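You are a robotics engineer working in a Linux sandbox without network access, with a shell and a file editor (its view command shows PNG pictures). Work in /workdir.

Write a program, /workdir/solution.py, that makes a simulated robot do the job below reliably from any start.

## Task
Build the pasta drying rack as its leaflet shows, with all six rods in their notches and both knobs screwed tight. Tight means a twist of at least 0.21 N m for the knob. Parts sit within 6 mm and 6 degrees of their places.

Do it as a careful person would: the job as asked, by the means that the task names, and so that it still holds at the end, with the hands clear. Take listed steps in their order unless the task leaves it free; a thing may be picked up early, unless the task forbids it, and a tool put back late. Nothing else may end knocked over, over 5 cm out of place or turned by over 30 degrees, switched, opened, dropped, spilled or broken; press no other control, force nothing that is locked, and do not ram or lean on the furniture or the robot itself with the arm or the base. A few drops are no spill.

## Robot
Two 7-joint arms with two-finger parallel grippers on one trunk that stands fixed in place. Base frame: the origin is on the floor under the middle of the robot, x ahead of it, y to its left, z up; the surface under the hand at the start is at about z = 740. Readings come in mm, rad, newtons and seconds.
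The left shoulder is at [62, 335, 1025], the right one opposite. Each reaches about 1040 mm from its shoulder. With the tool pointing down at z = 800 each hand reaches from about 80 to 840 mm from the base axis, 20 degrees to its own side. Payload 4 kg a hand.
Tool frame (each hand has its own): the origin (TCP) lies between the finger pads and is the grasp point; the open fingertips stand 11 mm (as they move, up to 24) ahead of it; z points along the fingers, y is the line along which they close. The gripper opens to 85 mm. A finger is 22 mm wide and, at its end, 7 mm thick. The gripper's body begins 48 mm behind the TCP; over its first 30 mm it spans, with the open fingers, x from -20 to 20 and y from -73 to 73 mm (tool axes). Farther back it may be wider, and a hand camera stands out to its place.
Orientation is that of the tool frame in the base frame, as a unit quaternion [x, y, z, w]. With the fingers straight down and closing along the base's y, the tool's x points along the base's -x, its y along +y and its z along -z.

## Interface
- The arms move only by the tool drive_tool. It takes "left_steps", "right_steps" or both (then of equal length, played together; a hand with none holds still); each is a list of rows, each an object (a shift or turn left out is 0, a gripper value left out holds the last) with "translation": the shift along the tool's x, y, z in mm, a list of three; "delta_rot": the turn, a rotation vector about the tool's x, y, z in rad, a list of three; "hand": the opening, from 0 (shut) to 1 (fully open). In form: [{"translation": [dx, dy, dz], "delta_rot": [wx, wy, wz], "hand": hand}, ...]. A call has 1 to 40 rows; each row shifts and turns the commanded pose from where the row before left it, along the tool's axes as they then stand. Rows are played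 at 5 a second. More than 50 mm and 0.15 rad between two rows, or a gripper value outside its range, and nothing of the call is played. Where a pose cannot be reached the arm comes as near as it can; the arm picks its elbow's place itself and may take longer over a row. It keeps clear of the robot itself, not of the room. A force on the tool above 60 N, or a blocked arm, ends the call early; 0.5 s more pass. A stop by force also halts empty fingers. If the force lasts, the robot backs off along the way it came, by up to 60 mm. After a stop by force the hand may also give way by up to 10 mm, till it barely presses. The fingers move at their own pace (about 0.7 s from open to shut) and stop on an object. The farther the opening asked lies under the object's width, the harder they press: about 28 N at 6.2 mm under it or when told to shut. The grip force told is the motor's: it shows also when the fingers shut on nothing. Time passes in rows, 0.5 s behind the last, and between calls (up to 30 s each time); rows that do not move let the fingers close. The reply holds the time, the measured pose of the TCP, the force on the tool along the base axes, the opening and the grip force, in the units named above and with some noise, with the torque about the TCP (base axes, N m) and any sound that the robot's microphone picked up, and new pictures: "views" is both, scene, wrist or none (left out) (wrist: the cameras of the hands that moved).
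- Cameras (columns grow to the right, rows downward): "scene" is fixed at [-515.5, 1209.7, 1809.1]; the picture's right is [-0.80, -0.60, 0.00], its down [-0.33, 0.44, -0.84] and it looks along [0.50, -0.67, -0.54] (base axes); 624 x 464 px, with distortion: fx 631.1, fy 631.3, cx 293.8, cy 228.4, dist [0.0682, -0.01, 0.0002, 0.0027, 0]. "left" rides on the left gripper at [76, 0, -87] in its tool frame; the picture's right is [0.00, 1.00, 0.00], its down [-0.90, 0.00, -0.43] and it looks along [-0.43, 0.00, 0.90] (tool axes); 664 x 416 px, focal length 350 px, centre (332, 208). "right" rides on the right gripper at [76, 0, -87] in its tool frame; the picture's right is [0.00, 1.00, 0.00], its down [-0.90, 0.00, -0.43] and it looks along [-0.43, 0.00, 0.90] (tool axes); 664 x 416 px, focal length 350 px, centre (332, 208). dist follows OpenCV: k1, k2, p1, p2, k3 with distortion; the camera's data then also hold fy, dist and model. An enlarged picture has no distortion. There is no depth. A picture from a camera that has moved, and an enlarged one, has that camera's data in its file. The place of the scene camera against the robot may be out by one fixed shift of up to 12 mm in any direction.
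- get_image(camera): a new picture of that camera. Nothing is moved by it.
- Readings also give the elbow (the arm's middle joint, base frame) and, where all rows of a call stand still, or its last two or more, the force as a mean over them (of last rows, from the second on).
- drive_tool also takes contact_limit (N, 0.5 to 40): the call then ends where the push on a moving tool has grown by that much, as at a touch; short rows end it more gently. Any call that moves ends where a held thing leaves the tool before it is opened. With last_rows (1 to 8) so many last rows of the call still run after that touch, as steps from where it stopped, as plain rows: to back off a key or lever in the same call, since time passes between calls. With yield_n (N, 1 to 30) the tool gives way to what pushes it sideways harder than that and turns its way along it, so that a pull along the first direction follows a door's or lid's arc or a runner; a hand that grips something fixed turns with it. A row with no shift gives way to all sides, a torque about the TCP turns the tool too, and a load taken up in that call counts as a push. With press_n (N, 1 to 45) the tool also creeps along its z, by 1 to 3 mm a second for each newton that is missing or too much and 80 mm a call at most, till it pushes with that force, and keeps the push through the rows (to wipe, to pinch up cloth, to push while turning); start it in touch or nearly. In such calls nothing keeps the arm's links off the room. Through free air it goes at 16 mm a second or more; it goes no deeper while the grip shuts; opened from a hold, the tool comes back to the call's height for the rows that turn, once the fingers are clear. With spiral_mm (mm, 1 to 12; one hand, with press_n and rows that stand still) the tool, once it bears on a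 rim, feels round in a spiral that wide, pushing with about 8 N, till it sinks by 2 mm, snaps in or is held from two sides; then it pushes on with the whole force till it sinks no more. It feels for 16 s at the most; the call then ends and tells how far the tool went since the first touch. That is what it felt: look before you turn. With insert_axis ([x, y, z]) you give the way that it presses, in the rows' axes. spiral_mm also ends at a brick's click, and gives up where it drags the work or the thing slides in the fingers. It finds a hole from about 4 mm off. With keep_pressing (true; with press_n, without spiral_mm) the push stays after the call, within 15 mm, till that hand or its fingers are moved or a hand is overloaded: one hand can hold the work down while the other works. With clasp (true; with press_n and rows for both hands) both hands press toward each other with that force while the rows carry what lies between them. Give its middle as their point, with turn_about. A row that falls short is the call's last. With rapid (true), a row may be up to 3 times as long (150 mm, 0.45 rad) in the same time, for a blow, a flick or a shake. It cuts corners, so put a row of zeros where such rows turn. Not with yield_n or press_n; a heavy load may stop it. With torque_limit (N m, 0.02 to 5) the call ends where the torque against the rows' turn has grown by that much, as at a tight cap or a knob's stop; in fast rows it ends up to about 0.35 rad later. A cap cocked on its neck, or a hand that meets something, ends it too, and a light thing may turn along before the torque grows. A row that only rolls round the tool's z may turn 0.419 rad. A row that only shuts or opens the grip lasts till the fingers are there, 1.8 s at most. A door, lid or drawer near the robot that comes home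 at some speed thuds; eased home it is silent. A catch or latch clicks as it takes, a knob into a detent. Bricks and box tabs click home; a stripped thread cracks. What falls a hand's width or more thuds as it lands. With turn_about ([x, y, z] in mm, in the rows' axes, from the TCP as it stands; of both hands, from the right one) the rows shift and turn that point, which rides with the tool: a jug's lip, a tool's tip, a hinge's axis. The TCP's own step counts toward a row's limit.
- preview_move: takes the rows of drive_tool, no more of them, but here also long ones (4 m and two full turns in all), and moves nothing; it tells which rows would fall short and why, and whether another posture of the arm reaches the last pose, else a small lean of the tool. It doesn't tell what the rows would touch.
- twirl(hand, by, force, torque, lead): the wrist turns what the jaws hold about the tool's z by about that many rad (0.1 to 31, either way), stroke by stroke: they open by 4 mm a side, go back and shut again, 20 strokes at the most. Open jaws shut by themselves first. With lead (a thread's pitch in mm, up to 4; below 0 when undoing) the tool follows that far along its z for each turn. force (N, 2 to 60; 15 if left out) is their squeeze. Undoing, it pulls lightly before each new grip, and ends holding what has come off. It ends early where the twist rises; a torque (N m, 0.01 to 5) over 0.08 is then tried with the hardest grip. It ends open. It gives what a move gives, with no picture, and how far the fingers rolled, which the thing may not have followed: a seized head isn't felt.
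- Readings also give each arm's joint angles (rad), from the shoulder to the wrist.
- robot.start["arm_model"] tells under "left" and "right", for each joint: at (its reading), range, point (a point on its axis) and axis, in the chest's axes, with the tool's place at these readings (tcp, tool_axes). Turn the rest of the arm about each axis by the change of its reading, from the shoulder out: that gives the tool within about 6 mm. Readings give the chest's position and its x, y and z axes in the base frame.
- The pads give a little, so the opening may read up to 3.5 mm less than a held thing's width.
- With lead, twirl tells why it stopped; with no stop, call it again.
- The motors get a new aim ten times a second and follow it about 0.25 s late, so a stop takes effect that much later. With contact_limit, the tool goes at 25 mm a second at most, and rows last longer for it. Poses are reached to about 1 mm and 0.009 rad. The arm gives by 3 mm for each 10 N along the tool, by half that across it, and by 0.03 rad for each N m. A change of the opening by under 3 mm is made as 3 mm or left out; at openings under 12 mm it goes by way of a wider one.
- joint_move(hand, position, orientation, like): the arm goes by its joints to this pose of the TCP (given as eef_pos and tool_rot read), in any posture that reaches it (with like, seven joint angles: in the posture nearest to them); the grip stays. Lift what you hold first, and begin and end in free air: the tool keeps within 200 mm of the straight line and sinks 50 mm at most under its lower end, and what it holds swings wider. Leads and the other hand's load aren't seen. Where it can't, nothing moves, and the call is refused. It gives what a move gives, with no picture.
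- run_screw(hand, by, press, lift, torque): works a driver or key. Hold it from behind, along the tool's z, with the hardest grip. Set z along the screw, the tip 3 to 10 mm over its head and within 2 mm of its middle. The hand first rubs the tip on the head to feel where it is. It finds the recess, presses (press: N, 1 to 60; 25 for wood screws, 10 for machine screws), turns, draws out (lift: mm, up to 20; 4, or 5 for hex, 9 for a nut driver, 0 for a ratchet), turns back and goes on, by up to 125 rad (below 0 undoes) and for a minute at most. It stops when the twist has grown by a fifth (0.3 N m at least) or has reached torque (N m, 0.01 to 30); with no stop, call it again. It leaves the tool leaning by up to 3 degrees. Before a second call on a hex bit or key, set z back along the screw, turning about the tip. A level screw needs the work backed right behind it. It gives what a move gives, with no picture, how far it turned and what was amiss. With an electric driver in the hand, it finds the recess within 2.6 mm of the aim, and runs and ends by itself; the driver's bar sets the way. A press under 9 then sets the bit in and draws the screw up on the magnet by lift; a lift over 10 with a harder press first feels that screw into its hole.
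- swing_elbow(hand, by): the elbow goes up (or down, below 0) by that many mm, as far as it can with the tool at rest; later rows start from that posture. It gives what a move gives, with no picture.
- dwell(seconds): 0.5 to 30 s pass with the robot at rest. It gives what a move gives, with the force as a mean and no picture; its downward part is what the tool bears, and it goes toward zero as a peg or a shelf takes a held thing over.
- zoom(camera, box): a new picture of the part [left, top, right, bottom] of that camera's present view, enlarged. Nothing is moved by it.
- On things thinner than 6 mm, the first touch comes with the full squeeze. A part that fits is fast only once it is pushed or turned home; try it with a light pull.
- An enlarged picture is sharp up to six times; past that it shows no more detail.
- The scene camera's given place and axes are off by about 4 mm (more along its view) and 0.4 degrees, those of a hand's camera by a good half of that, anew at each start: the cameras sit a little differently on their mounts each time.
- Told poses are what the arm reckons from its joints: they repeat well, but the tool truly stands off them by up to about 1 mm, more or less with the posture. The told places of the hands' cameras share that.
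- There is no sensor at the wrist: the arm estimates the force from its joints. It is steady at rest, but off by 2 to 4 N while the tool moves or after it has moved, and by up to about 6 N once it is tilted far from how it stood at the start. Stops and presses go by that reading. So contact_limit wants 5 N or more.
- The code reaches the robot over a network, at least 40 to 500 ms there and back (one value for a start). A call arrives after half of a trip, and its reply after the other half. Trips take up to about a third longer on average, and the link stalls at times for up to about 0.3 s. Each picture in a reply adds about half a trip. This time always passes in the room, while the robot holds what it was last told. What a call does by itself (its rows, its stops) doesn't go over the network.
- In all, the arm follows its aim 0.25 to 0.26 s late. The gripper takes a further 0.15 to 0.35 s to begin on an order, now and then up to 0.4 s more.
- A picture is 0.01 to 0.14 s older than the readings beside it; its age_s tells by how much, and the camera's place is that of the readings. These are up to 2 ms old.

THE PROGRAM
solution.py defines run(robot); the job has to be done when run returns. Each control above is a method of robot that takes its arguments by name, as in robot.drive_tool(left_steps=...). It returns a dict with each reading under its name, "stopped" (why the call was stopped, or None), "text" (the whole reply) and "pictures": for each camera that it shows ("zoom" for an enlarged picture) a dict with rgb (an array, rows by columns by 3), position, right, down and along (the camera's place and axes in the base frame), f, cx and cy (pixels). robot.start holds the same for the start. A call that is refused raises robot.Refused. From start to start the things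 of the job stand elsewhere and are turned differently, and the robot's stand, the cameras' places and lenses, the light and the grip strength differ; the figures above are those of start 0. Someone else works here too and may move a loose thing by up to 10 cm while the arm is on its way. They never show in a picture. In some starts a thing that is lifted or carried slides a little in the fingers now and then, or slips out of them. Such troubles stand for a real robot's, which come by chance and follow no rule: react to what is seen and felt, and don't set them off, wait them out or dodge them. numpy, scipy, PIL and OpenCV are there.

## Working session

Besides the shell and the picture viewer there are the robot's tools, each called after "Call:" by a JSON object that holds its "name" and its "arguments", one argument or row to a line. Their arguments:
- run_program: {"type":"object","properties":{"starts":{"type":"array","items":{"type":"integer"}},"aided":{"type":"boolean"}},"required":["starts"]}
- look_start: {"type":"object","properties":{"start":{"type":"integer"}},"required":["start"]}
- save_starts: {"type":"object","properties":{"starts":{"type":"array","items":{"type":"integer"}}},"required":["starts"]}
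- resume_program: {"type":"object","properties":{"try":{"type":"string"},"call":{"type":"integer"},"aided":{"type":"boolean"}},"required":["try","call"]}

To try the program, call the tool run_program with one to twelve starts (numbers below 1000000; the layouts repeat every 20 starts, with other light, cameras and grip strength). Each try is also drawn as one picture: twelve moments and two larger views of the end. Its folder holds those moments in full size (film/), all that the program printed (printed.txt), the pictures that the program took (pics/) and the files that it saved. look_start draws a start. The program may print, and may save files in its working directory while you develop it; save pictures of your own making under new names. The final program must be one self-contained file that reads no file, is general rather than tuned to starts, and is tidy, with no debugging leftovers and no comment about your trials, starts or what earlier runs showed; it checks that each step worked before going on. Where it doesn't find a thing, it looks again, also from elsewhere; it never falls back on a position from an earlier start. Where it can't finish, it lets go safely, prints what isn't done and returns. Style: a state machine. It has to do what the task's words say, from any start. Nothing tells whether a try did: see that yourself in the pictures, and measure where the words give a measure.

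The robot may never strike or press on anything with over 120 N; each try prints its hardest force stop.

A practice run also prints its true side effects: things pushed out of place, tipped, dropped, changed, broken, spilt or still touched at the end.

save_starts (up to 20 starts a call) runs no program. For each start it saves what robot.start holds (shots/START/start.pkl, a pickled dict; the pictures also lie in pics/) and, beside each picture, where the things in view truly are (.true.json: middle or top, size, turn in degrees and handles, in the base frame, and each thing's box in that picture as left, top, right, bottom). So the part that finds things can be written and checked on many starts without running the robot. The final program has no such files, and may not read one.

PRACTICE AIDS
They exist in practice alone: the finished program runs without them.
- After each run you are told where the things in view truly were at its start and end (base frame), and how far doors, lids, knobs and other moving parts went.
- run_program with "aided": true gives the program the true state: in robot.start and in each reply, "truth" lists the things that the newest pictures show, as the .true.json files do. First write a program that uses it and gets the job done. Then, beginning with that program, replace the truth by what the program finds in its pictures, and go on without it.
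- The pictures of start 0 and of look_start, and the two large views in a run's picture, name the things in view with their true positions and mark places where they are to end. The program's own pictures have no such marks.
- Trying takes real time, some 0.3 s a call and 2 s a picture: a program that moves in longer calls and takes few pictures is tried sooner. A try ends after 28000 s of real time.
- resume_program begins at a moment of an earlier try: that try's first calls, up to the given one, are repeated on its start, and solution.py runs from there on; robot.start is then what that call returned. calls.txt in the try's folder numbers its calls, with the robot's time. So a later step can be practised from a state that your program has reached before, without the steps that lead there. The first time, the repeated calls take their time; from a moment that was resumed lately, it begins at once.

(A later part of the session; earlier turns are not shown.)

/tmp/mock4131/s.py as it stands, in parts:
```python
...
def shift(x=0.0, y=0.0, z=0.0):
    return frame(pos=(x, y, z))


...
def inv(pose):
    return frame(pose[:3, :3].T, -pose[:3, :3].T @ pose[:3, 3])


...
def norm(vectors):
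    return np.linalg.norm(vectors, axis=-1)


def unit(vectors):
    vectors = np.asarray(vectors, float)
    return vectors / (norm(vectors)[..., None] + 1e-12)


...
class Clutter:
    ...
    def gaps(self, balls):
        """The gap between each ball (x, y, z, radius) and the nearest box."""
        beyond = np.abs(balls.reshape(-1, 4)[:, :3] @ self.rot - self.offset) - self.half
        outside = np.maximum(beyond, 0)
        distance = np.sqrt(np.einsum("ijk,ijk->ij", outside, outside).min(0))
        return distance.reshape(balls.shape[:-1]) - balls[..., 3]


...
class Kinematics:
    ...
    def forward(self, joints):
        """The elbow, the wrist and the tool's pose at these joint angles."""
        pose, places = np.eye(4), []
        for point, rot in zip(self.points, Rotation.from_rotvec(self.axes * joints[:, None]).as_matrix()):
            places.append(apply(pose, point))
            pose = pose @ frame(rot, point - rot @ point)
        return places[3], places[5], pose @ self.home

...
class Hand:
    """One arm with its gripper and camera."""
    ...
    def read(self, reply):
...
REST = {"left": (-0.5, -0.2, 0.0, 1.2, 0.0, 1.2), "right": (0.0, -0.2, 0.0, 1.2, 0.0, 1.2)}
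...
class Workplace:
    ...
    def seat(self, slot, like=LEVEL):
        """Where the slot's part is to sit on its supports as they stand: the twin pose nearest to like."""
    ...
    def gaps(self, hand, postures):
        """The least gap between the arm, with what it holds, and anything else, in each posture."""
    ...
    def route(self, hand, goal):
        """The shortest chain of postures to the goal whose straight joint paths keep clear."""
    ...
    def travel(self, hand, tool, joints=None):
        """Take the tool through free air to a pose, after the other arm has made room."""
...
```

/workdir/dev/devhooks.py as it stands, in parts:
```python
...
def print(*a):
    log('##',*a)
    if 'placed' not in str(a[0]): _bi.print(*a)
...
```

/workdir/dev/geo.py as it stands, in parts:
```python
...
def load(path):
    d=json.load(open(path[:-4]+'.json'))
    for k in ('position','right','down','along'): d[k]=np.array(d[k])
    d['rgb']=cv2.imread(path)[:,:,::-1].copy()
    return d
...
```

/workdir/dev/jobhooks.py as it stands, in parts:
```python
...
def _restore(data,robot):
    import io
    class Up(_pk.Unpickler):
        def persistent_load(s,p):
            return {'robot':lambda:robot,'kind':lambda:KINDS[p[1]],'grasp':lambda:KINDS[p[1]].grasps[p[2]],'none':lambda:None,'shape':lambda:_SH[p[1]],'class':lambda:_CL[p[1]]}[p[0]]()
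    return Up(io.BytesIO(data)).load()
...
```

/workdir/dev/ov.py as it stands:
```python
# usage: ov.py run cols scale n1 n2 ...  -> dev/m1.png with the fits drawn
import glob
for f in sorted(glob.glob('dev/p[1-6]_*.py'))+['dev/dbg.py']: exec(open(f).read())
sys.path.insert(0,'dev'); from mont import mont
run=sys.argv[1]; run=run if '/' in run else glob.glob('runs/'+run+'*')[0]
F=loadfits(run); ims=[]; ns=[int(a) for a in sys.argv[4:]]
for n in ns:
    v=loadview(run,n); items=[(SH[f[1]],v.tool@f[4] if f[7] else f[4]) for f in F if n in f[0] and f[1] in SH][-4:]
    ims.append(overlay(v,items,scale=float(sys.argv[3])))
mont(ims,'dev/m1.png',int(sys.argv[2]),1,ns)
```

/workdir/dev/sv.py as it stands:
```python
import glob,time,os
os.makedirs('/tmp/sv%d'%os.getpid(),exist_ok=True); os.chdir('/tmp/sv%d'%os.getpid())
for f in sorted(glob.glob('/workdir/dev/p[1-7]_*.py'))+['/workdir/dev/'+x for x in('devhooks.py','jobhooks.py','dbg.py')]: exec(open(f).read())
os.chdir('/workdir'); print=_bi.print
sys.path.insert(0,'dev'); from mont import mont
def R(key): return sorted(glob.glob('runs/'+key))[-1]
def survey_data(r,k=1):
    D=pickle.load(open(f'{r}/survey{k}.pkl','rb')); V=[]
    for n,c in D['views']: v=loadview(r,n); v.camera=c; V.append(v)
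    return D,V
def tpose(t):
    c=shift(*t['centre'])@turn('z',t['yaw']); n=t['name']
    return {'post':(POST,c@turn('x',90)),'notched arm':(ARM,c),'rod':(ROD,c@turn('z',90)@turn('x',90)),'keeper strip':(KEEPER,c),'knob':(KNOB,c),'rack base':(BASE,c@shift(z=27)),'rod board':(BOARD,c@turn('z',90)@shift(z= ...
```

```bash
cd /workdir && grep "FOUND\|##" runs/018_start43/log.txt | cut -c1-140; awk '$1>625 && $1<830' runs/018_start43/log.txt | grep -v "creep\|      \|best" | cut -c1-170 | head -70
```

```text
 128.1 FOUND 57s 0 built; 2 trays; base [436.4, 142.4, 794.6] [96.3, -0.1, 0.1]
 219.6 ## post placed: [1.  0.6] 0.91
 283.5 ## post placed: [1.6 0.6] 0.88
 339.2 ## notched arm placed: [0.5 0.4] 0.84
 371.2 ## ALIGN: it found no way there; nothing moved
 442.1 FOUND 3s 3 built; 2 trays; base [436.2, 142.3, 794.4] [95.9, 0.2, -0.3]
 484.2 ## ALIGN: it found no way there; nothing moved
 551.6 FOUND 3s 3 built; 2 trays; base [436.0, 142.3, 795.0] [96.0, 0.1, -0.1]
 625.7 ## notched arm placed: [1.1 0.4] 0.84
 661.9 ## ALIGN: a notched arm of the rack is not where it was
 731.1 FOUND 2s 4 built; 2 trays; base [436.1, 142.0, 795.7] [96.0, 0.1, -0.1]
 788.4 ## ALIGN: a notched arm of the rack is not where it was
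 871.0 FOUND 3s 4 built; 2 trays; base [436.4, 142.4, 794.3] [95.9, 0.2, -0.3]
 934.6 ## ALIGN: a notched arm of the rack is not where it was
1014.0 FOUND 21s 4 built; 2 trays; base [436.4, 142.3, 795.0] [96.0, 0.2, -0.1]
1076.6 ## ALIGN: a notched arm of the rack is not where it was
1148.0 FOUND 20s 4 built; 2 trays; base [436.2, 142.3, 794.9] [96.0, 0.0, -0.2]
1212.9 ## ALIGN: a notched arm of the rack is not where it was
1283.8 FOUND 2s 4 built; 2 trays; base [483.3, 241.1, 795.0] [138.3, 0.1, 0.2]
1328.0 ## ALIGN: a notched arm of the rack is not where it was
1398.1 FOUND 3s 4 built; 2 trays; base [483.3, 241.0, 795.5] [138.5, -0.1, 0.2]
1446.8 ## ALIGN: a notched arm of the rack is not where it was
1462.3 ## Not done: rod (6), keeper strip (2), knob (2)
 625.7    fit post [68, 69] [424.1, 256.5, 870.4] [-84.7, -0.1, 0.4] d [0.37 0.30 -0.86 -0.03 -0.18 -0.57] sup 0.83 len 362
 625.7 ## notched arm placed: [1.1 0.4] 0.84
 625.7 STATE choose call 381
 625.7 STATE approach call 381 rod left tilt 0/0 [419.6, -163.6, 766.0] [179.0, 0.0, 90.0] -> [464.2, 145.2, 953.1] [-174.0, 0.1, 90.1]
 631.8   jump left [513.1, 99.2, 1044.2] [-126.8, -8.8, -167.9] dq 0.01 dt 3.8
 635.5   jump left [430.7, -225.6, 1047.8] [-92.2, -14.0, -170.0] dq 0.04 dt 3.7
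 637.0   jump left [418.9, -205.6, 849.5] [-91.0, 0.0, 180.0] dq 0.05 dt 1.5
 640.5    fit rod [70, 71] [456.1, -165.0, 765.7] [179.1, -0.0, 89.9] d [0.58 -0.35 -0.82 -0.24 -0.11 0.04] sup 0.90 len 560
 640.5    fit rod [70, 71] [382.3, -164.0, 764.9] [179.2, 0.0, 90.0] d [0.30 -1.74 -0.97 0.10 0.17 -0.04] sup 0.86 len 499
 640.5    fit rod [70, 71] [345.5, -163.5, 766.3] [179.1, -0.0, 89.2] d [0.62 -3.60 -0.76 0.88 0.34 0.03] sup 0.83 len 668
 640.5 STATE pick call 390
 647.6   descended [[0.39, -0.87, 0.43]] dt 5.6
 649.4   guarded left left [-0.3  0.  -0.4] F [-1.8  0.  -0.4]
 655.2    fit rod* [72] [-41.5, -0.1, 13.3] [89.7, -0.0, -90.5] d [-0.08 -0.27 -0.37 -0.44 -0.00 -0.00] sup 0.93 len 158
 655.2 STATE align call 405
 657.7   jump left [410.0, -195.8, 1243.9] [-96.4, -27.1, -158.3] dq 0.05 dt 2.5
 659.7   jump left [467.8, 104.2, 1037.1] [-84.2, -0.6, -179.9] dq 0.01 dt 2.0
 661.9    fit rod* [73] [-41.5, -0.1, 13.3] [89.7, -0.0, -90.0] d [-0.02 -0.06 -0.03 0.49 0.01 -0.00] sup 0.91 len 157
 661.9    fit arm [73] [448.1, 28.7, 948.1] [96.1, 0.3, -0.5] d [0.00 0.00 0.00 -0.00 -0.00 -0.00] sup 0.00 len 0
 661.9 ## ALIGN: a notched arm of the rack is not where it was
 661.9 STATE recover call 410
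 664.2 STATE lay_down call 412
 666.7   jump left [430.3, -226.3, 1046.7] [-92.3, -13.8, -170.0] dq 0.02 dt 2.5
 668.2   jump left [418.3, -206.0, 848.4] [-91.1, 0.2, 180.0] dq 0.03 dt 1.5
 669.2    fit rod* [74] [-41.5, -0.1, 13.5] [89.7, -0.0, -90.4] d [0.00 -0.18 0.05 -0.42 -0.03 -0.00] sup 0.92 len 158
 678.0   guarded left left [ 0.2 -0.4  3.2] F [0.2 1.1 4.4]
 682.5 STATE choose call 422
 682.5 STATE survey call 422
 687.0   jump left [439.1, 535.6, 1425.0] [-19.8, -42.3, -142.8] dq 0.03 dt 4.5
 692.0   jump right [485.4, -249.4, 1095.4] [-15.0, -22.3, 180.0] dq 0.10 dt 5.0
 695.7   jump right [365.4, -99.4, 1095.4] [-15.0, -22.3, 180.0] dq 0.14 dt 2.7
 700.8   jump right [500.4, -190.8, 1201.6] [-40.8, -17.6, -158.3] dq 0.14 dt 4.1
 704.9   jump right [491.1, -328.6, 1425.0] [-69.5, -25.7, -130.8] dq 0.00 dt 4.1
 707.7   jump left [597.4, 176.1, 1092.7] [-15.0, -22.3, 180.0] dq 0.03 dt 2.8
 715.0   jump left [405.4, 147.7, 1092.7] [15.0, -22.3, 180.0] dq 0.18 dt 4.7
 719.0   jump left [397.1, 266.0, 1080.0] [14.7, -17.4, 179.2] dq 0.01 dt 2.9
 721.7   jump left [365.4, 377.7, 1092.7] [15.0, -22.3, 180.0] dq 0.12 dt 2.7
 726.8   jump left [365.4, 587.7, 1092.7] [15.0, -22.3, 180.0] dq 0.16 dt 4.1
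 730.1   jump left [476.2, 517.0, 1081.4] [-0.0, -32.3, 180.0] dq 0.10 dt 2.3
 731.1 FOUND 2s 4 built; 2 trays; base [436.1, 142.0, 795.7] [96.0, 0.1, -0.1]
 731.1 STATE choose call 448
 731.1 STATE approach call 448 rod left tilt 0/0 [382.8, -162.7, 768.0] [179.4, -0.0, 90.5] -> [463.7, 145.3, 955.7] [6.0, -0.1, 89.9]
 749.5   jump left [566.3, 208.4, 1043.6] [47.1, 0.1, 155.2] dq 0.03 dt 5.1
 754.5   jump left [397.7, -142.9, 1022.7] [88.0, 14.2, 169.6] dq 0.03 dt 5.0
 756.0   jump left [383.3, -120.6, 851.1] [89.4, 0.5, -180.0] dq 0.02 dt 1.5
 759.4    fit rod [82, 83] [345.4, -161.7, 764.8] [179.2, -0.0, 90.5] d [0.07 -2.35 0.94 0.06 -0.02 0.03] sup 0.84 len 580
 759.4    fit rod [82, 83] [308.0, -161.2, 764.1] [179.1, -0.0, 90.3] d [0.49 -3.42 1.02 0.39 -0.05 0.01] sup 0.79 len 718
 759.4    fit rod [82, 83] [456.7, -163.2, 764.4] [179.3, 0.1, 90.1] d [0.05 -3.88 0.62 -0.56 0.01 -0.05] sup 0.71 len 688
 759.4    fit rod [82, 83] [419.8, -162.5, 764.7] [179.2, -0.1, 90.7] d [0.25 -3.62 0.47 -0.11 -0.13 0.08] sup 0.82 len 509
 759.4 STATE pick call 457
 763.5   descended [[-0.45, -0.42, 0.02]] dt 2.5
 765.2   guarded left left [ 0.1 -0.6  0.1] F [-0.5 -1.8  0.3]
 771.1    fit rod* [84] [-41.3, -0.1, 13.7] [-90.1, 0.0, -90.3] d [0.15 0.15 0.15 -0.40 0.18 0.00] sup 0.88 len 162
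 771.1 STATE align call 468
 773.9   jump left [382.6, -119.6, 1058.2] [89.5, 0.5, 180.0] dq 0.02 dt 2.8
 777.9   jump left [426.2, -48.4, 1053.6] [31.7, 0.0, 179.7] dq 0.03 dt 4.0
 782.0   jump left [454.4, 27.0, 1047.4] [-26.1, -0.1, -180.0] dq 0.03 dt 4.1
 786.0   jump left [467.4, 104.4, 1039.5] [-83.9, 0.2, -179.9] dq 0.02 dt 4.0
 788.4    fit rod* [85] [-41.3, -0.1, 13.5] [-90.3, 0.0, -90.2] d [-0.01 0.22 0.03 0.09 0.16 0.00] sup 0.91 len 162
 788.4    fit arm [85] [447.7, 28.8, 950.7] [96.2, 0.4, -0.4] d [0.00 0.00 0.00 0.00 0.00 0.00] sup 0.00 len 0
 788.4 ## ALIGN: a notched arm of the rack is not where it was
 788.4 STATE recover call 475
 790.7 STATE lay_down call 477
 795.3   jump left [462.7, 89.6, 1049.4] [-26.4, -0.1, -179.7] dq 0.00 dt 4.6
 799.5   jump left [437.4, -18.8, 1055.4] [31.3, -0.1, 179.6] dq 0.02 dt 4.2
 803.8   jump left [381.1, -122.3, 1057.5] [89.0, 0.8, 180.0] dq 0.03 dt 4.3
 806.2   jump left [383.3, -120.7, 847.7] [89.0, 0.8, 180.0] dq 0.01 dt 2.4
 807.2    fit rod* [86] [-41.3, -0.0, 13.7] [-90.2, 0.0, -90.3] d [-0.09 -0.24 -0.03 -0.06 -0.04 -0.00] sup 0.91 len 162
 816.3    STOP left stopped in row 37 (left hand): the force on the tool changed by as much as was asked; the commanded pose now lies on the row's line, as far along as t
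 816.3   guarded left left [ 0.2 -0.8  4.2] F [ 0.5 -0.4  0.2]
```

View /workdir/runs/018_start43/film.png

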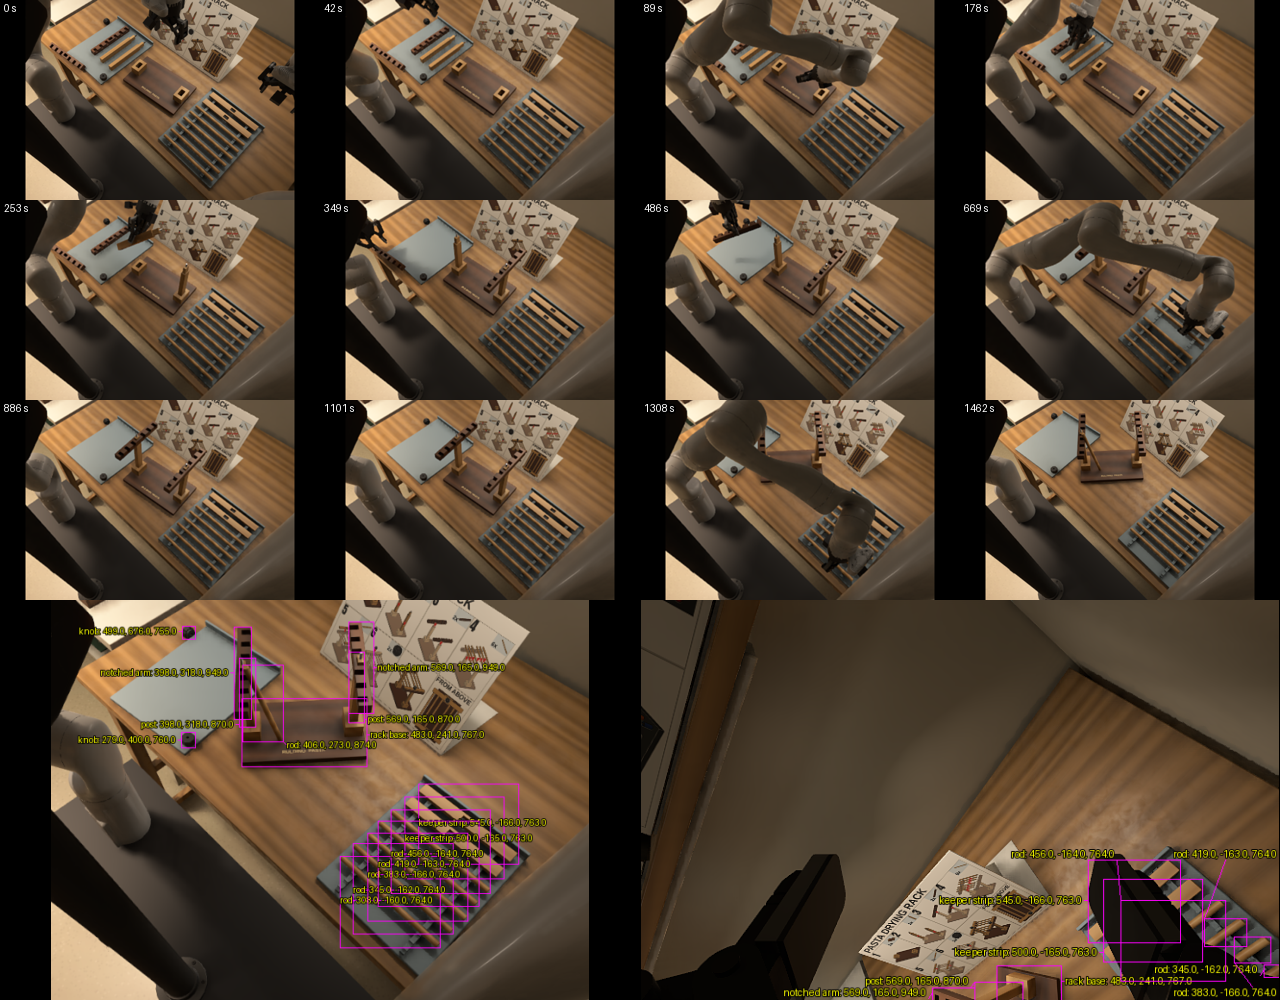

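```bash
cd /workdir && awk '$1>1147 && $1<1284' runs/018_start43/log.txt | grep -v "creep\|      \|best" | cut -c1-170 | head -70; ls runs/018_start43/film
```

```text
1148.0 FOUND 20s 4 built; 2 trays; base [436.2, 142.3, 794.9] [96.0, 0.0, -0.2]
1148.0 STATE choose call 652
1148.0 STATE approach call 652 rod left tilt 0/0 [345.5, -161.6, 767.5] [179.4, 0.0, 90.7] -> [463.4, 145.2, 955.0] [-174.0, 0.2, 90.0]
1184.4   jump left [571.5, 195.4, 1065.1] [-49.0, -27.2, 176.3] dq 0.02 dt 4.8
1189.0   jump left [355.5, -225.5, 1037.9] [-91.8, -15.7, -171.5] dq 0.03 dt 4.6
1190.5   jump left [345.1, -203.4, 851.5] [-90.6, -0.7, -180.0] dq 0.04 dt 1.5
1194.0    fit rod [118, 119] [271.2, -162.2, 765.3] [179.1, -0.1, 89.9] d [0.43 -2.33 -1.01 -0.57 -0.19 0.06] sup 0.86 len 674
1194.0    fit rod [118, 119] [308.0, -162.6, 765.0] [179.2, 0.1, 89.9] d [0.44 -2.99 -0.70 0.02 0.02 -0.07] sup 0.88 len 502
1194.0    fit rod [118, 119] [382.6, -166.5, 765.0] [179.0, -0.1, 90.0] d [0.64 -2.46 -1.40 -0.66 -0.16 0.06] sup 0.91 len 578
1194.0    fit rod [118, 119] [419.4, -164.0, 764.8] [178.9, -0.0, 90.1] d [0.59 -2.93 -1.62 -0.89 -0.15 0.01] sup 0.80 len 701
1194.0 STATE pick call 661
1198.3   descended [[0.14, -0.32, -0.15]] dt 2.7
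1200.0   guarded left left [-0.4  0.4 -0.2] F [-0.7 -1.3  0.1]
1205.9    fit rod* [120] [-41.3, -0.1, 14.0] [89.8, -0.2, -90.4] d [-0.12 -0.19 -0.43 -0.48 0.12 -0.00] sup 0.91 len 158
1205.9 STATE align call 672
1208.3   jump left [340.7, -199.7, 1221.3] [-95.8, -29.0, -161.4] dq 0.06 dt 2.4
1210.7   jump left [467.0, 104.4, 1039.6] [-84.1, -0.5, -179.9] dq 0.01 dt 2.4
1212.9    fit rod* [121] [-41.3, -0.3, 14.0] [89.8, -0.2, -90.1] d [-0.19 -0.02 -0.04 0.33 -0.06 -0.00] sup 0.89 len 161
1212.9    fit arm [121] [447.3, 28.7, 949.7] [96.1, 0.3, -0.6] d [0.00 0.00 0.00 0.00 -0.00 -0.00] sup 0.00 len 0
1212.9 ## ALIGN: a notched arm of the rack is not where it was
1212.9 STATE recover call 677
1215.1 STATE lay_down call 679
1218.0   jump left [339.9, -199.4, 1221.7] [-95.9, -29.4, -161.8] dq 0.05 dt 2.9
1220.4   jump left [344.1, -204.5, 849.3] [-91.0, 0.2, 179.8] dq 0.04 dt 2.4
1221.5    fit rod* [122] [-41.3, -0.1, 14.0] [89.8, -0.2, -90.5] d [0.18 0.03 0.07 -0.40 0.08 0.00] sup 0.91 len 161
1230.7    STOP left stopped in row 38 (left hand): the force on the tool changed by as much as was asked; the commanded pose now lies on the row's line, as far along as t
1230.7   guarded left left [0.2 0.1 3.2] F [-1.2  1.7  0.8]
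1234.7 STATE choose call 688
1234.7 STATE survey call 688
1239.9   jump left [439.1, 535.6, 1425.0] [-13.1, -45.7, -147.5] dq 0.05 dt 5.2
1242.7   jump right [547.6, -326.9, 1207.5] [-35.0, -25.4, -160.6] dq 0.19 dt 2.8
1246.4   jump right [485.4, -315.9, 1095.4] [-15.0, -22.3, 180.0] dq 0.16 dt 3.7
1250.3   jump right [365.4, -165.9, 1095.4] [-15.0, -22.3, 180.0] dq 0.12 dt 2.9
1255.4   jump right [510.3, -227.3, 1152.3] [-24.0, -19.5, -169.1] dq 0.02 dt 4.0
1259.1   jump right [491.1, -328.6, 1425.0] [-45.3, -44.0, -144.9] dq 0.01 dt 3.7
1262.1   jump left [597.4, 109.5, 1092.7] [-15.0, -22.3, 180.0] dq 0.03 dt 3.0
1268.3   jump left [405.4, 81.1, 1092.7] [15.0, -22.3, 180.0] dq 0.06 dt 3.6
1272.5   jump left [407.8, 202.9, 1059.5] [12.8, -17.5, -171.5] dq 0.02 dt 3.1
1275.8   jump left [365.4, 311.1, 1092.7] [15.0, -22.3, 180.0] dq 0.13 dt 3.3
1279.8   jump left [365.4, 521.1, 1092.7] [15.0, -22.3, 180.0] dq 0.13 dt 2.9
1282.8   jump left [476.5, 441.1, 1081.4] [16.4, -31.9, 177.0] dq 0.13 dt 1.9
1283.8 FOUND 2s 4 built; 2 trays; base [483.3, 241.1, 795.0] [138.3, 0.1, 0.2]
1283.8 STATE choose call 715
1283.8 STATE approach call 715 rod left tilt 0/0 [309.2, -162.5, 769.6] [178.9, 0.0, 89.8] -> [464.8, 220.8, 955.1] [-131.7, -0.2, 90.1]
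00_0s.png
01_42s.png
02_89s.png
03_178s.png
04_253s.png
05_349s.png
06_486s.png
07_669s.png
08_886s.png
09_1101s.png
10_1308s.png
11_1462s.png
```

```bash
cd /workdir && cat > dev/t16.py <<'E'
exec(open('dev/sv.py').read())
r=R('018*43')
for f in sorted(glob.glob(r+'/s*_survey.pkl'))[1:]:
    job=_restore(open(f,'rb').read(),None); W=job.place; h=W.hands[0]
    q=np.r_[REST['left'],np.clip(h.joints[6],-1.6,1.6)]
    ch=W.route(h,q); path=np.linspace(h.joints,q,21); P=np.array([h.arm.forward(x)[2][:3,3] for x in path])
    u=unit(P[-1]-P[0]); dev=norm(np.cross(P-P[0],u))
    print(f[-16:],len(ch),h.joints,'dev %.0f'%dev.max(),W.gaps(h,path).round(0)[:12])
    if '688' in f: print(P[:12].round(0))
E
export OMP_NUM_THREADS=1; python3 dev/t16.py; grep -n "joint_move" -A0 runs/018_start43/calls.txt | awk '$2>1234 && $2<1262' 
```

```text
s0240_survey.pkl 2 [-1.32  0.43  0.    2.24 -0.56  0.74  0.17] dev 123 [ 51.  61.  78. 100. 125. 152. 182. 212. 240. 266. 263. 252.]
s0301_survey.pkl 2 [-1.35  0.43 -0.03  2.24 -0.55  0.73  0.15] dev 125 [ 50.  60.  76.  98. 122. 150. 180. 210. 238. 266. 264. 252.]
s0422_survey.pkl 2 [ 0.96  0.97 -0.04  0.94  0.04  1.22  0.59] dev 225 [ 55.  87. 122. 121.  99.  78.  81. 113. 123. 120. 121. 122.]
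s0488_survey.pkl 3 [ 0.95  0.76  0.01  1.4  -0.02  0.98 -2.48] dev 206 [ 26.  10.   2.  27.  37.  17.  39.  77. 122. 154. 153. 153.]
s0561_survey.pkl 3 [ 0.98  0.76  0.05  1.39 -0.04  0.99 -2.47] dev 206 [ 29.  14.   6.  28.  40.  20.  41.  78. 122. 154. 152. 153.]
s0624_survey.pkl 2 [ 0.92  1.03 -0.05  0.81  0.04  1.29  0.64] dev 222 [ 53.  89. 115. 122. 101.  83.  95. 114. 102. 103. 107. 110.]
s0688_survey.pkl 2 [ 1.06  0.88 -0.05  1.15  0.04  1.12  0.48] dev 236 [ 55.  85. 116. 124. 103.  81.  72.  87. 122. 149. 143. 143.]
[[ 344. -205.  849.]
 [ 389. -186.  881.]
 [ 432. -162.  913.]
 [ 471. -133.  945.]
 [ 507. -100.  977.]
 [ 540.  -63. 1009.]
 [ 567.  -23. 1041.]
 [ 590.   20. 1072.]
 [ 608.   65. 1104.]
 [ 621.  112. 1135.]
 [ 628.  159. 1165.]
 [ 630.  207. 1195.]]
s0751_survey.pkl 2 [ 1.12  0.84 -0.03  1.22  0.03  1.09  0.43] dev 243 [ 56.  85. 113. 143. 157. 138. 122. 120. 135. 143. 153. 151.]
687:687 1239.9 s joint_move
688:688 1242.7 s joint_move
689:689 1246.4 s joint_move
692:692 1250.3 s joint_move
695:695 1255.4 s joint_move
696:696 1259.1 s joint_move
```

```bash
cd /workdir && export OMP_NUM_THREADS=1; python3 dev/ov.py 018_start43 2 0.8 122 123 124 125 126 127
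```

```text
(no output)
```

View /workdir/dev/m1.png

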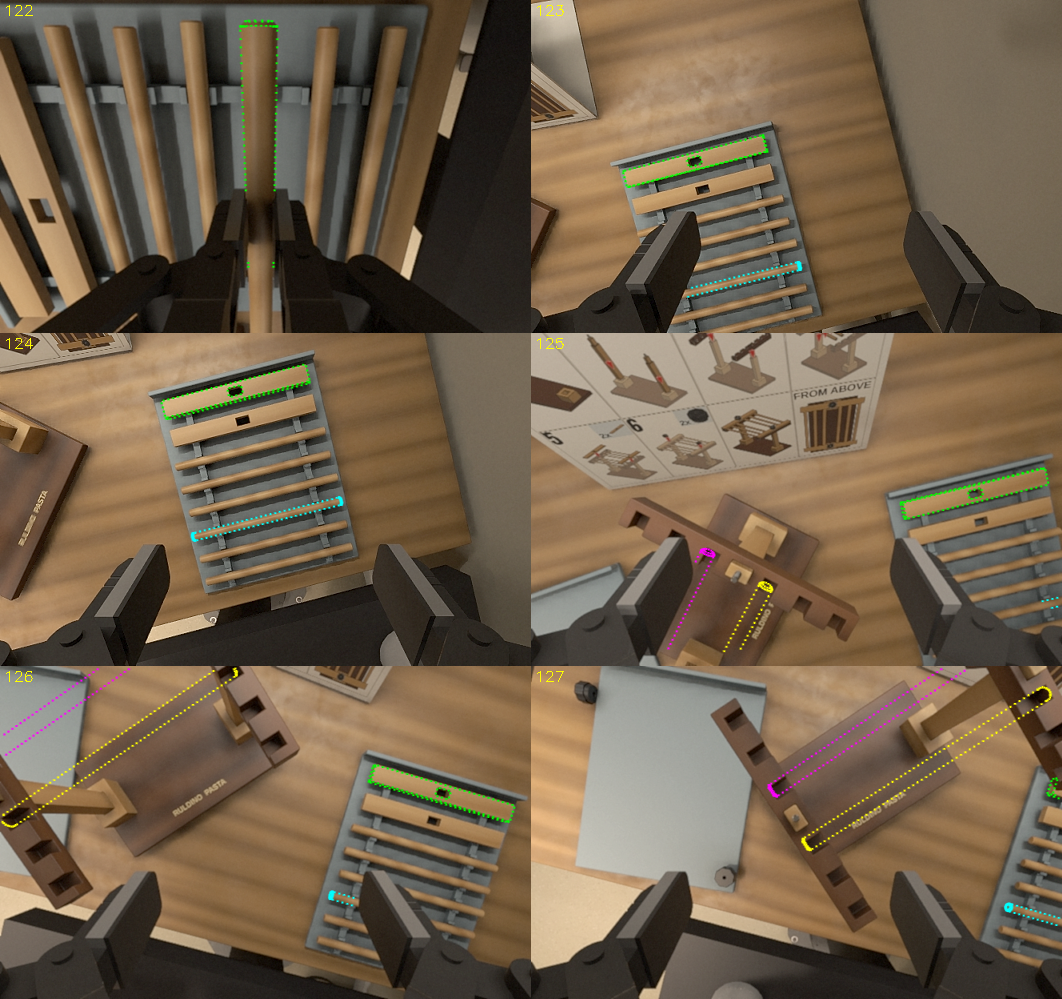

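```bash
cd /workdir && cat > dev/t16.py <<'E'
exec(open('dev/sv.py').read())
r=R('018*43')
def J(self,goal,joints):
    path=np.linspace(self.joints,joints,21); P=np.array([self.arm.forward(x)[2][:3,3] for x in path])
    u=unit(P[-1]-P[0]); dev=norm(np.cross(P-P[0],u))
    print('  ',self.joints,joints,P[-1].round(0),'dev %.0f sink %.0f'%(dev.max(),min(P[0,2],P[-1,2])-P[:,2].min()))
    self.joints=joints; self.tool=goal
Hand.jump=J
for f in ('s0228_align.pkl','s0289_align.pkl','s0350_align.pkl'):
    job=_restore(open(r+'/'+f,'rb').read(),None); W=job.place; h=W.hands[0]; print(f)
    slot,put=job.plan.slot,job.plan.put
    W.travel(h,shift(z=slot.kind.hover)@W.seat(slot,put.pose)@inv(h.load.pose),put.joints)
print(h.arm.low,h.arm.high)
E
export OMP_NUM_THREADS=1; python3 dev/t16.py
```

```text
s0228_align.pkl
   [-1.34  0.44 -0.02  2.23 -0.56  0.75  0.16] [-1.26  0.19 -0.86  2.09 -0.06  0.9   1.24] [352. 422. 950.] dev 14 sink 0
   [-1.26  0.19 -0.86  2.09 -0.06  0.9   1.24] [-1.17 -0.06 -1.71  1.95  0.45  1.06  2.33] [ 397.  244. 1051.] dev 10 sink 0
   [-1.17 -0.06 -1.71  1.95  0.45  1.06  2.33] [-1.17  0.24 -1.71  1.95  0.45  1.06  2.33] [ 400.  249. 1034.] dev 1 sink 0
s0289_align.pkl
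   [-1.34  0.43 -0.01  2.24 -0.55  0.74  0.16] [-1.26  0.19 -0.87  2.1  -0.05  0.89  1.24] [350. 422. 948.] dev 14 sink 0
   [-1.26  0.19 -0.87  2.1  -0.05  0.89  1.24] [-1.18 -0.06 -1.72  1.96  0.45  1.05  2.32] [ 397.  246. 1048.] dev 10 sink 0
   [-1.18 -0.06 -1.72  1.96  0.45  1.05  2.32] [-1.18  0.24 -1.72  1.96  0.45  1.05  2.32] [ 399.  250. 1033.] dev 1 sink 0
s0350_align.pkl
   [-1.32  0.43  0.    2.24 -0.56  0.74  0.17] [-1.4   0.33 -1.04  2.03 -0.08  0.99  1.26] [355. 397. 957.] dev 20 sink 0
   [-1.4   0.33 -1.04  2.03 -0.08  0.99  1.26] [-1.48  0.24 -2.08  1.82  0.39  1.25  2.35] [ 380.  240. 1096.] dev 8 sink 0
   [-1.48  0.24 -2.08  1.82  0.39  1.25  2.35] [-1.2   0.24 -1.74  1.96  0.46  1.04  2.32] [ 399.  250. 1034.] dev 2 sink 0
[-3.05 -2.2  -3.05  0.03 -3.05 -2.04 -3.05] [3.05 2.2  3.05 2.53 3.05 2.04 3.05]
```

```bash
cd /workdir && for s in 40 41 42 43 44 45 46 47; do echo -n "$s: "; grep -A14 "FOUND" runs/018_start$s/log.txt | grep "  knob" | awk '{printf "%s/%s ", $(NF-2), $NF}'; echo; done; cat dev/rep.py; awk '$1>421 && $1<700' runs/018_start45/log.txt | grep -v "creep\|best rod\|best base\|jump\|   rod\|keeper" | cut -c1-170 | head -70
```

```text
40: 0.87/22 0.75/3 0.82/3 0.69/11 0.86/23 0.74/4 0.87/1 0.78/2 0.87/4 0.75/4 0.86/1 0.77/3 0.82/4 0.69/9 0.86/17 0.74/4 0.87/1 0.77/3 0.87/22 0.75/3 0.87/1 0.76/4 0.82/3 0.69/11 0.87/7 0.73/4 0.88/3 0.77/3 0.87/4 0.75/3 
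41: 0.91/7 0.74/2 0.89/1 0.68/1 0.90/2 0.72/2 0.90/4 0.76/5 0.90/1 0.72/2 0.90/12 0.75/2 0.90/2 0.68/1 
42: 0.65/2 0.55/7 0.65/5 0.52/9 0.64/0 0.62/3 0.68/0 0.60/13 0.62/4 0.61/4 0.68/4 0.57/1 0.64/5 0.55/1 
43: 0.71/4 0.60/4 0.69/6 0.65/4 0.73/4 0.68/149 0.72/5 0.67/4 0.70/4 0.63/6 0.71/6 0.69/14 0.73/3 0.69/6 0.81/2 0.63/2 0.77/4 0.55/11 
44: 0.80/2 0.61/5 0.77/1 0.61/6 0.80/3 0.67/7 0.79/3 0.64/21 0.80/1 0.63/12 0.82/3 0.59/169 0.77/9 0.60/3 
45: 0.66/4 0.63/2 0.64/3 0.58/6 0.69/4 0.63/183 0.66/9 0.63/6 0.64/2 0.64/2 0.67/3 0.61/3 0.64/6 0.58/4 0.71/22 0.61/185 0.65/7 0.65/3 
46: 0.70/9 0.63/2 0.62/19 0.62/2 0.72/2 0.61/5 0.68/8 0.64/3 0.72/4 0.63/3 0.69/8 0.64/2 0.63/3 0.62/15 
47: 0.67/1 0.65/5 0.67/1 0.67/2 0.72/1 0.70/66 0.68/1 0.67/6 0.66/2 0.65/2 0.71/1 0.61/3 0.72/5 0.65/1 
def rep(f,*pairs):
    f='/workdir/dev/'+f; s=open(f).read()
    for a,b in pairs:
        assert s.count(a)==1,(f,a,s.count(a)); s=s.replace(a,b)
    open(f,'w').write(s)
def between(f,a,b,new):
    f='/workdir/dev/'+f; s=open(f).read(); i=s.index(a); j=s.index(b,i) if b else len(s)
    open(f,'w').write(s[:i]+new+s[j:])
 421.1    best arm [48, 49] [555.1, 157.7, 947.1] [-162.8, -0.6, -0.2] d [-0.36 0.02 -0.47 -0.26 -0.53 0.24] sup 0.88 len 1245
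 421.1    fit post [48, 49] [555.3, 158.0, 868.9] [16.7, -0.2, 0.2] d [0.40 -0.28 -0.48 -0.08 -0.24 -0.14] sup 0.87 len 283
 421.1 ## notched arm placed: [1.2 0.6] 0.88
 421.1 STATE choose call 307
 421.1 STATE approach call 307 notched arm left tilt 0/0 [498.5, 435.0, 759.3] [-90.0, -0.7, -0.0] -> [335.1, 92.5, 948.1] [16.9, 0.1, 0.0]
 429.1    best arm [50, 51] [499.2, 435.1, 759.9] [-90.0, -0.4, 0.2] d [-0.09 0.70 0.56 0.21 0.34 -0.03] sup 0.92 len 1276
 429.1 STATE pick call 314
 434.6   descended [[0.01, -0.18, 0.28]] dt 2.5
 436.4   guarded left left [-0.6  0.3 -0.3] F [0.5 1.5 1.9]
 441.1    STOP left stopped in row 5 (left hand): the held thing left the tool; the commanded pose is now the measured one
 441.1 ## PICK: the notched arm slipped out of the left hand
 441.1 STATE recover call 323
 445.3 STATE survey call 327
 495.7    best board [52, 53, 54, 55, 56, 57, 58] [469.8, 405.7, 747.2] [0.0, 0.3, -0.2] d [-0.23 -0.28 -2.84 -0.18 0.31 0.03] sup 0.66 len 6806
 495.7    best board [52, 53, 54, 55, 56, 57, 58] [452.8, -165.3, 747.2] [2.4, 0.1, 0.3] d [6.97 -2.44 -2.80 0.26 0.13 -0.62] sup 0.71 len 5467
 495.7    best post [52, 53, 54, 55, 56, 57, 58] [334.7, 90.5, 868.7] [-163.6, 0.2, 0.8] d [0.46 3.10 -0.01 0.36 0.02 1.27] sup 0.60 len 1103
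 495.7    best arm [52, 53, 54, 55, 56, 57, 58] [555.6, 157.3, 947.4] [-162.9, -0.9, 0.3] d [0.30 0.32 1.55 0.45 -0.19 -0.18] sup 0.74 len 1159
 495.7    best arm [52, 53, 54, 55, 56, 57, 58] [329.6, 96.9, 949.2] [16.1, 1.1, 1.0] d [-3.29 3.91 1.48 1.14 0.91 -0.92] sup 0.18 len 1800
 495.7 FOUND 29s 3 built; 2 trays; base [445.5, 125.5, 792.4] [17.0, 0.2, -0.1]
 495.7       notched arm [499.2, 438.0, 759.6] [-89.8, 0.2, -0.3] q 0.76 err 1
 495.7       knob [365.5, 522.0, 757.5] [0.0, 0.0, 0.0] q 0.64 err 3
 495.7       knob [287.0, 297.5, 750.0] [0.0, 0.0, 0.0] q 0.58 err 6
 495.7 STATE choose call 354
 495.7 STATE approach call 354 notched arm left tilt 0/0 [499.2, 438.0, 759.6] [-89.8, 0.2, -0.3] -> [335.9, 92.3, 947.7] [17.0, 0.2, -0.1]
 536.6    best arm [59, 60] [498.9, 437.8, 759.4] [-89.8, -0.8, 0.0] d [0.29 -0.30 -0.22 0.32 -1.02 0.02] sup 0.92 len 1280
 536.6 STATE pick call 362
 545.0   descended [[0.03, -0.03, -0.31]] dt 5.5
 546.8   guarded left left [ 0.  -0.6  0.2] F [1.  0.8 0.1]
 551.5    STOP left stopped in row 5 (left hand): the held thing left the tool; the commanded pose is now the measured one
 551.5 ## PICK: the notched arm slipped out of the left hand
 551.5 STATE recover call 375
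 555.9 STATE survey call 379
 604.9    best board [61, 62, 63, 64, 65, 66, 67] [469.5, 405.6, 746.3] [0.0, 0.0, -0.4] d [1.48 -0.37 -3.65 -0.36 0.01 0.02] sup 0.70 len 6088
 604.9    best board [61, 62, 63, 64, 65, 66, 67] [452.5, -165.3, 747.6] [2.3, 0.2, -0.0] d [6.66 -0.44 -2.40 -0.00 0.20 -0.70] sup 0.69 len 7534
 604.9    best post [61, 62, 63, 64, 65, 66, 67] [334.7, 91.1, 868.6] [-164.1, 0.1, -0.1] d [0.19 1.78 0.18 -0.26 -0.11 0.99] sup 0.63 len 425
 604.9    best arm [61, 62, 63, 64, 65, 66, 67] [555.4, 157.5, 947.5] [-163.0, -0.2, 0.1] d [0.33 -1.74 1.80 0.44 0.46 -0.09] sup 0.79 len 2620
 604.9    best arm [61, 62, 63, 64, 65, 66, 67] [329.9, 91.8, 941.3] [16.2, 0.8, 0.5] d [-4.29 -0.14 -6.19 0.36 0.61 -0.58] sup 0.21 len 1124
 604.9 FOUND 34s 3 built; 2 trays; base [445.6, 124.7, 792.2] [16.8, 0.2, 0.1]
 604.9       notched arm [498.3, 444.0, 759.2] [-91.6, 0.3, -0.2] q 0.80 err 2
 604.9       knob [286.5, 298.5, 751.5] [0.0, 0.0, 0.0] q 0.69 err 4
 604.9       knob [195.0, 458.5, 775.5] [0.0, 0.0, 0.0] q 0.63 err 183
 604.9 STATE choose call 406
 604.9 STATE approach call 406 notched arm left tilt 0/0 [498.3, 444.0, 759.2] [-91.6, 0.3, -0.2] -> [336.0, 91.4, 947.5] [16.8, 0.2, 0.1]
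 645.7    best arm [68, 69] [498.0, 443.8, 759.6] [-91.7, -0.6, 0.3] d [0.20 -0.29 0.46 0.47 -0.85 -0.14] sup 0.91 len 1278
 645.7 STATE pick call 414
 651.3   descended [[-0.41, 0.23, -0.08]] dt 2.7
 653.1   guarded left left [0.6 0.2 0.3] F [0.2 2.7 2.1]
 659.0    fit arm* [70] [-1.0, 0.1, 15.9] [89.9, 0.2, 179.7] d [0.10 -0.01 -0.11 -0.09 0.15 0.18] sup 0.90 len 315
 659.0 STATE align call 425
 673.2    fit arm* [71] [-1.7, -0.1, 16.5] [89.7, 0.2, 178.3] d [-0.21 -0.73 -0.58 -1.41 -0.02 0.22] sup 0.88 len 310
 673.2    fit post [71] [334.7, 90.4, 868.3] [-164.8, 0.1, 0.1] d [0.37 2.51 -0.17 -0.07 -0.04 0.31] sup 0.64 len 230
 675.6    fit arm* [72] [-1.7, -0.2, 16.5] [89.8, 0.3, 178.5] d [-0.08 0.04 -0.05 0.18 -0.07 -0.05] sup 0.86 len 307
 675.6    fit post [71, 72] [334.7, 90.5, 868.3] [-164.3, 0.1, 0.1] d [-0.06 -0.16 -0.01 -0.03 -0.03 0.43] sup 0.63 len 459
 676.7 STATE insert call 435
 685.1   descended [[0.38, 0.39, 0.01], [0.48, 0.42, -0.02]] dt 8.4
 688.5   guarded left left [0.3 0.1 1.5] F [0.3 1.6 3.8]
 689.5    fit arm* [73] [-2.0, -0.1, 16.2] [89.7, 0.2, 177.4] d [0.05 -0.30 0.35 -1.03 0.11 0.08] sup 0.83 len 311
 692.8 STATE check call 451
 696.2    best arm [74, 75] [334.3, 90.7, 946.9] [16.9, 0.4, -0.5] d [-0.24 0.13 0.16 -0.35 0.20 0.23] sup 0.81 len 1271
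 696.2    fit post [74, 75] [334.7, 90.9, 868.2] [-163.8, 0.0, 0.1] d [-0.08 -0.33 -0.08 -0.03 -0.09 0.52] sup 0.80 len 293
 696.2 ## notched arm placed: [0.4 0.6] 0.81
 696.2 STATE choose call 456
 696.2 STATE approach call 456 rod left tilt 1/0 [348.7, -169.2, 766.0] [-177.5, 0.0, 91.8] -> [454.8, 95.7, 951.8] [106.8, -0.1, 90.2]
```

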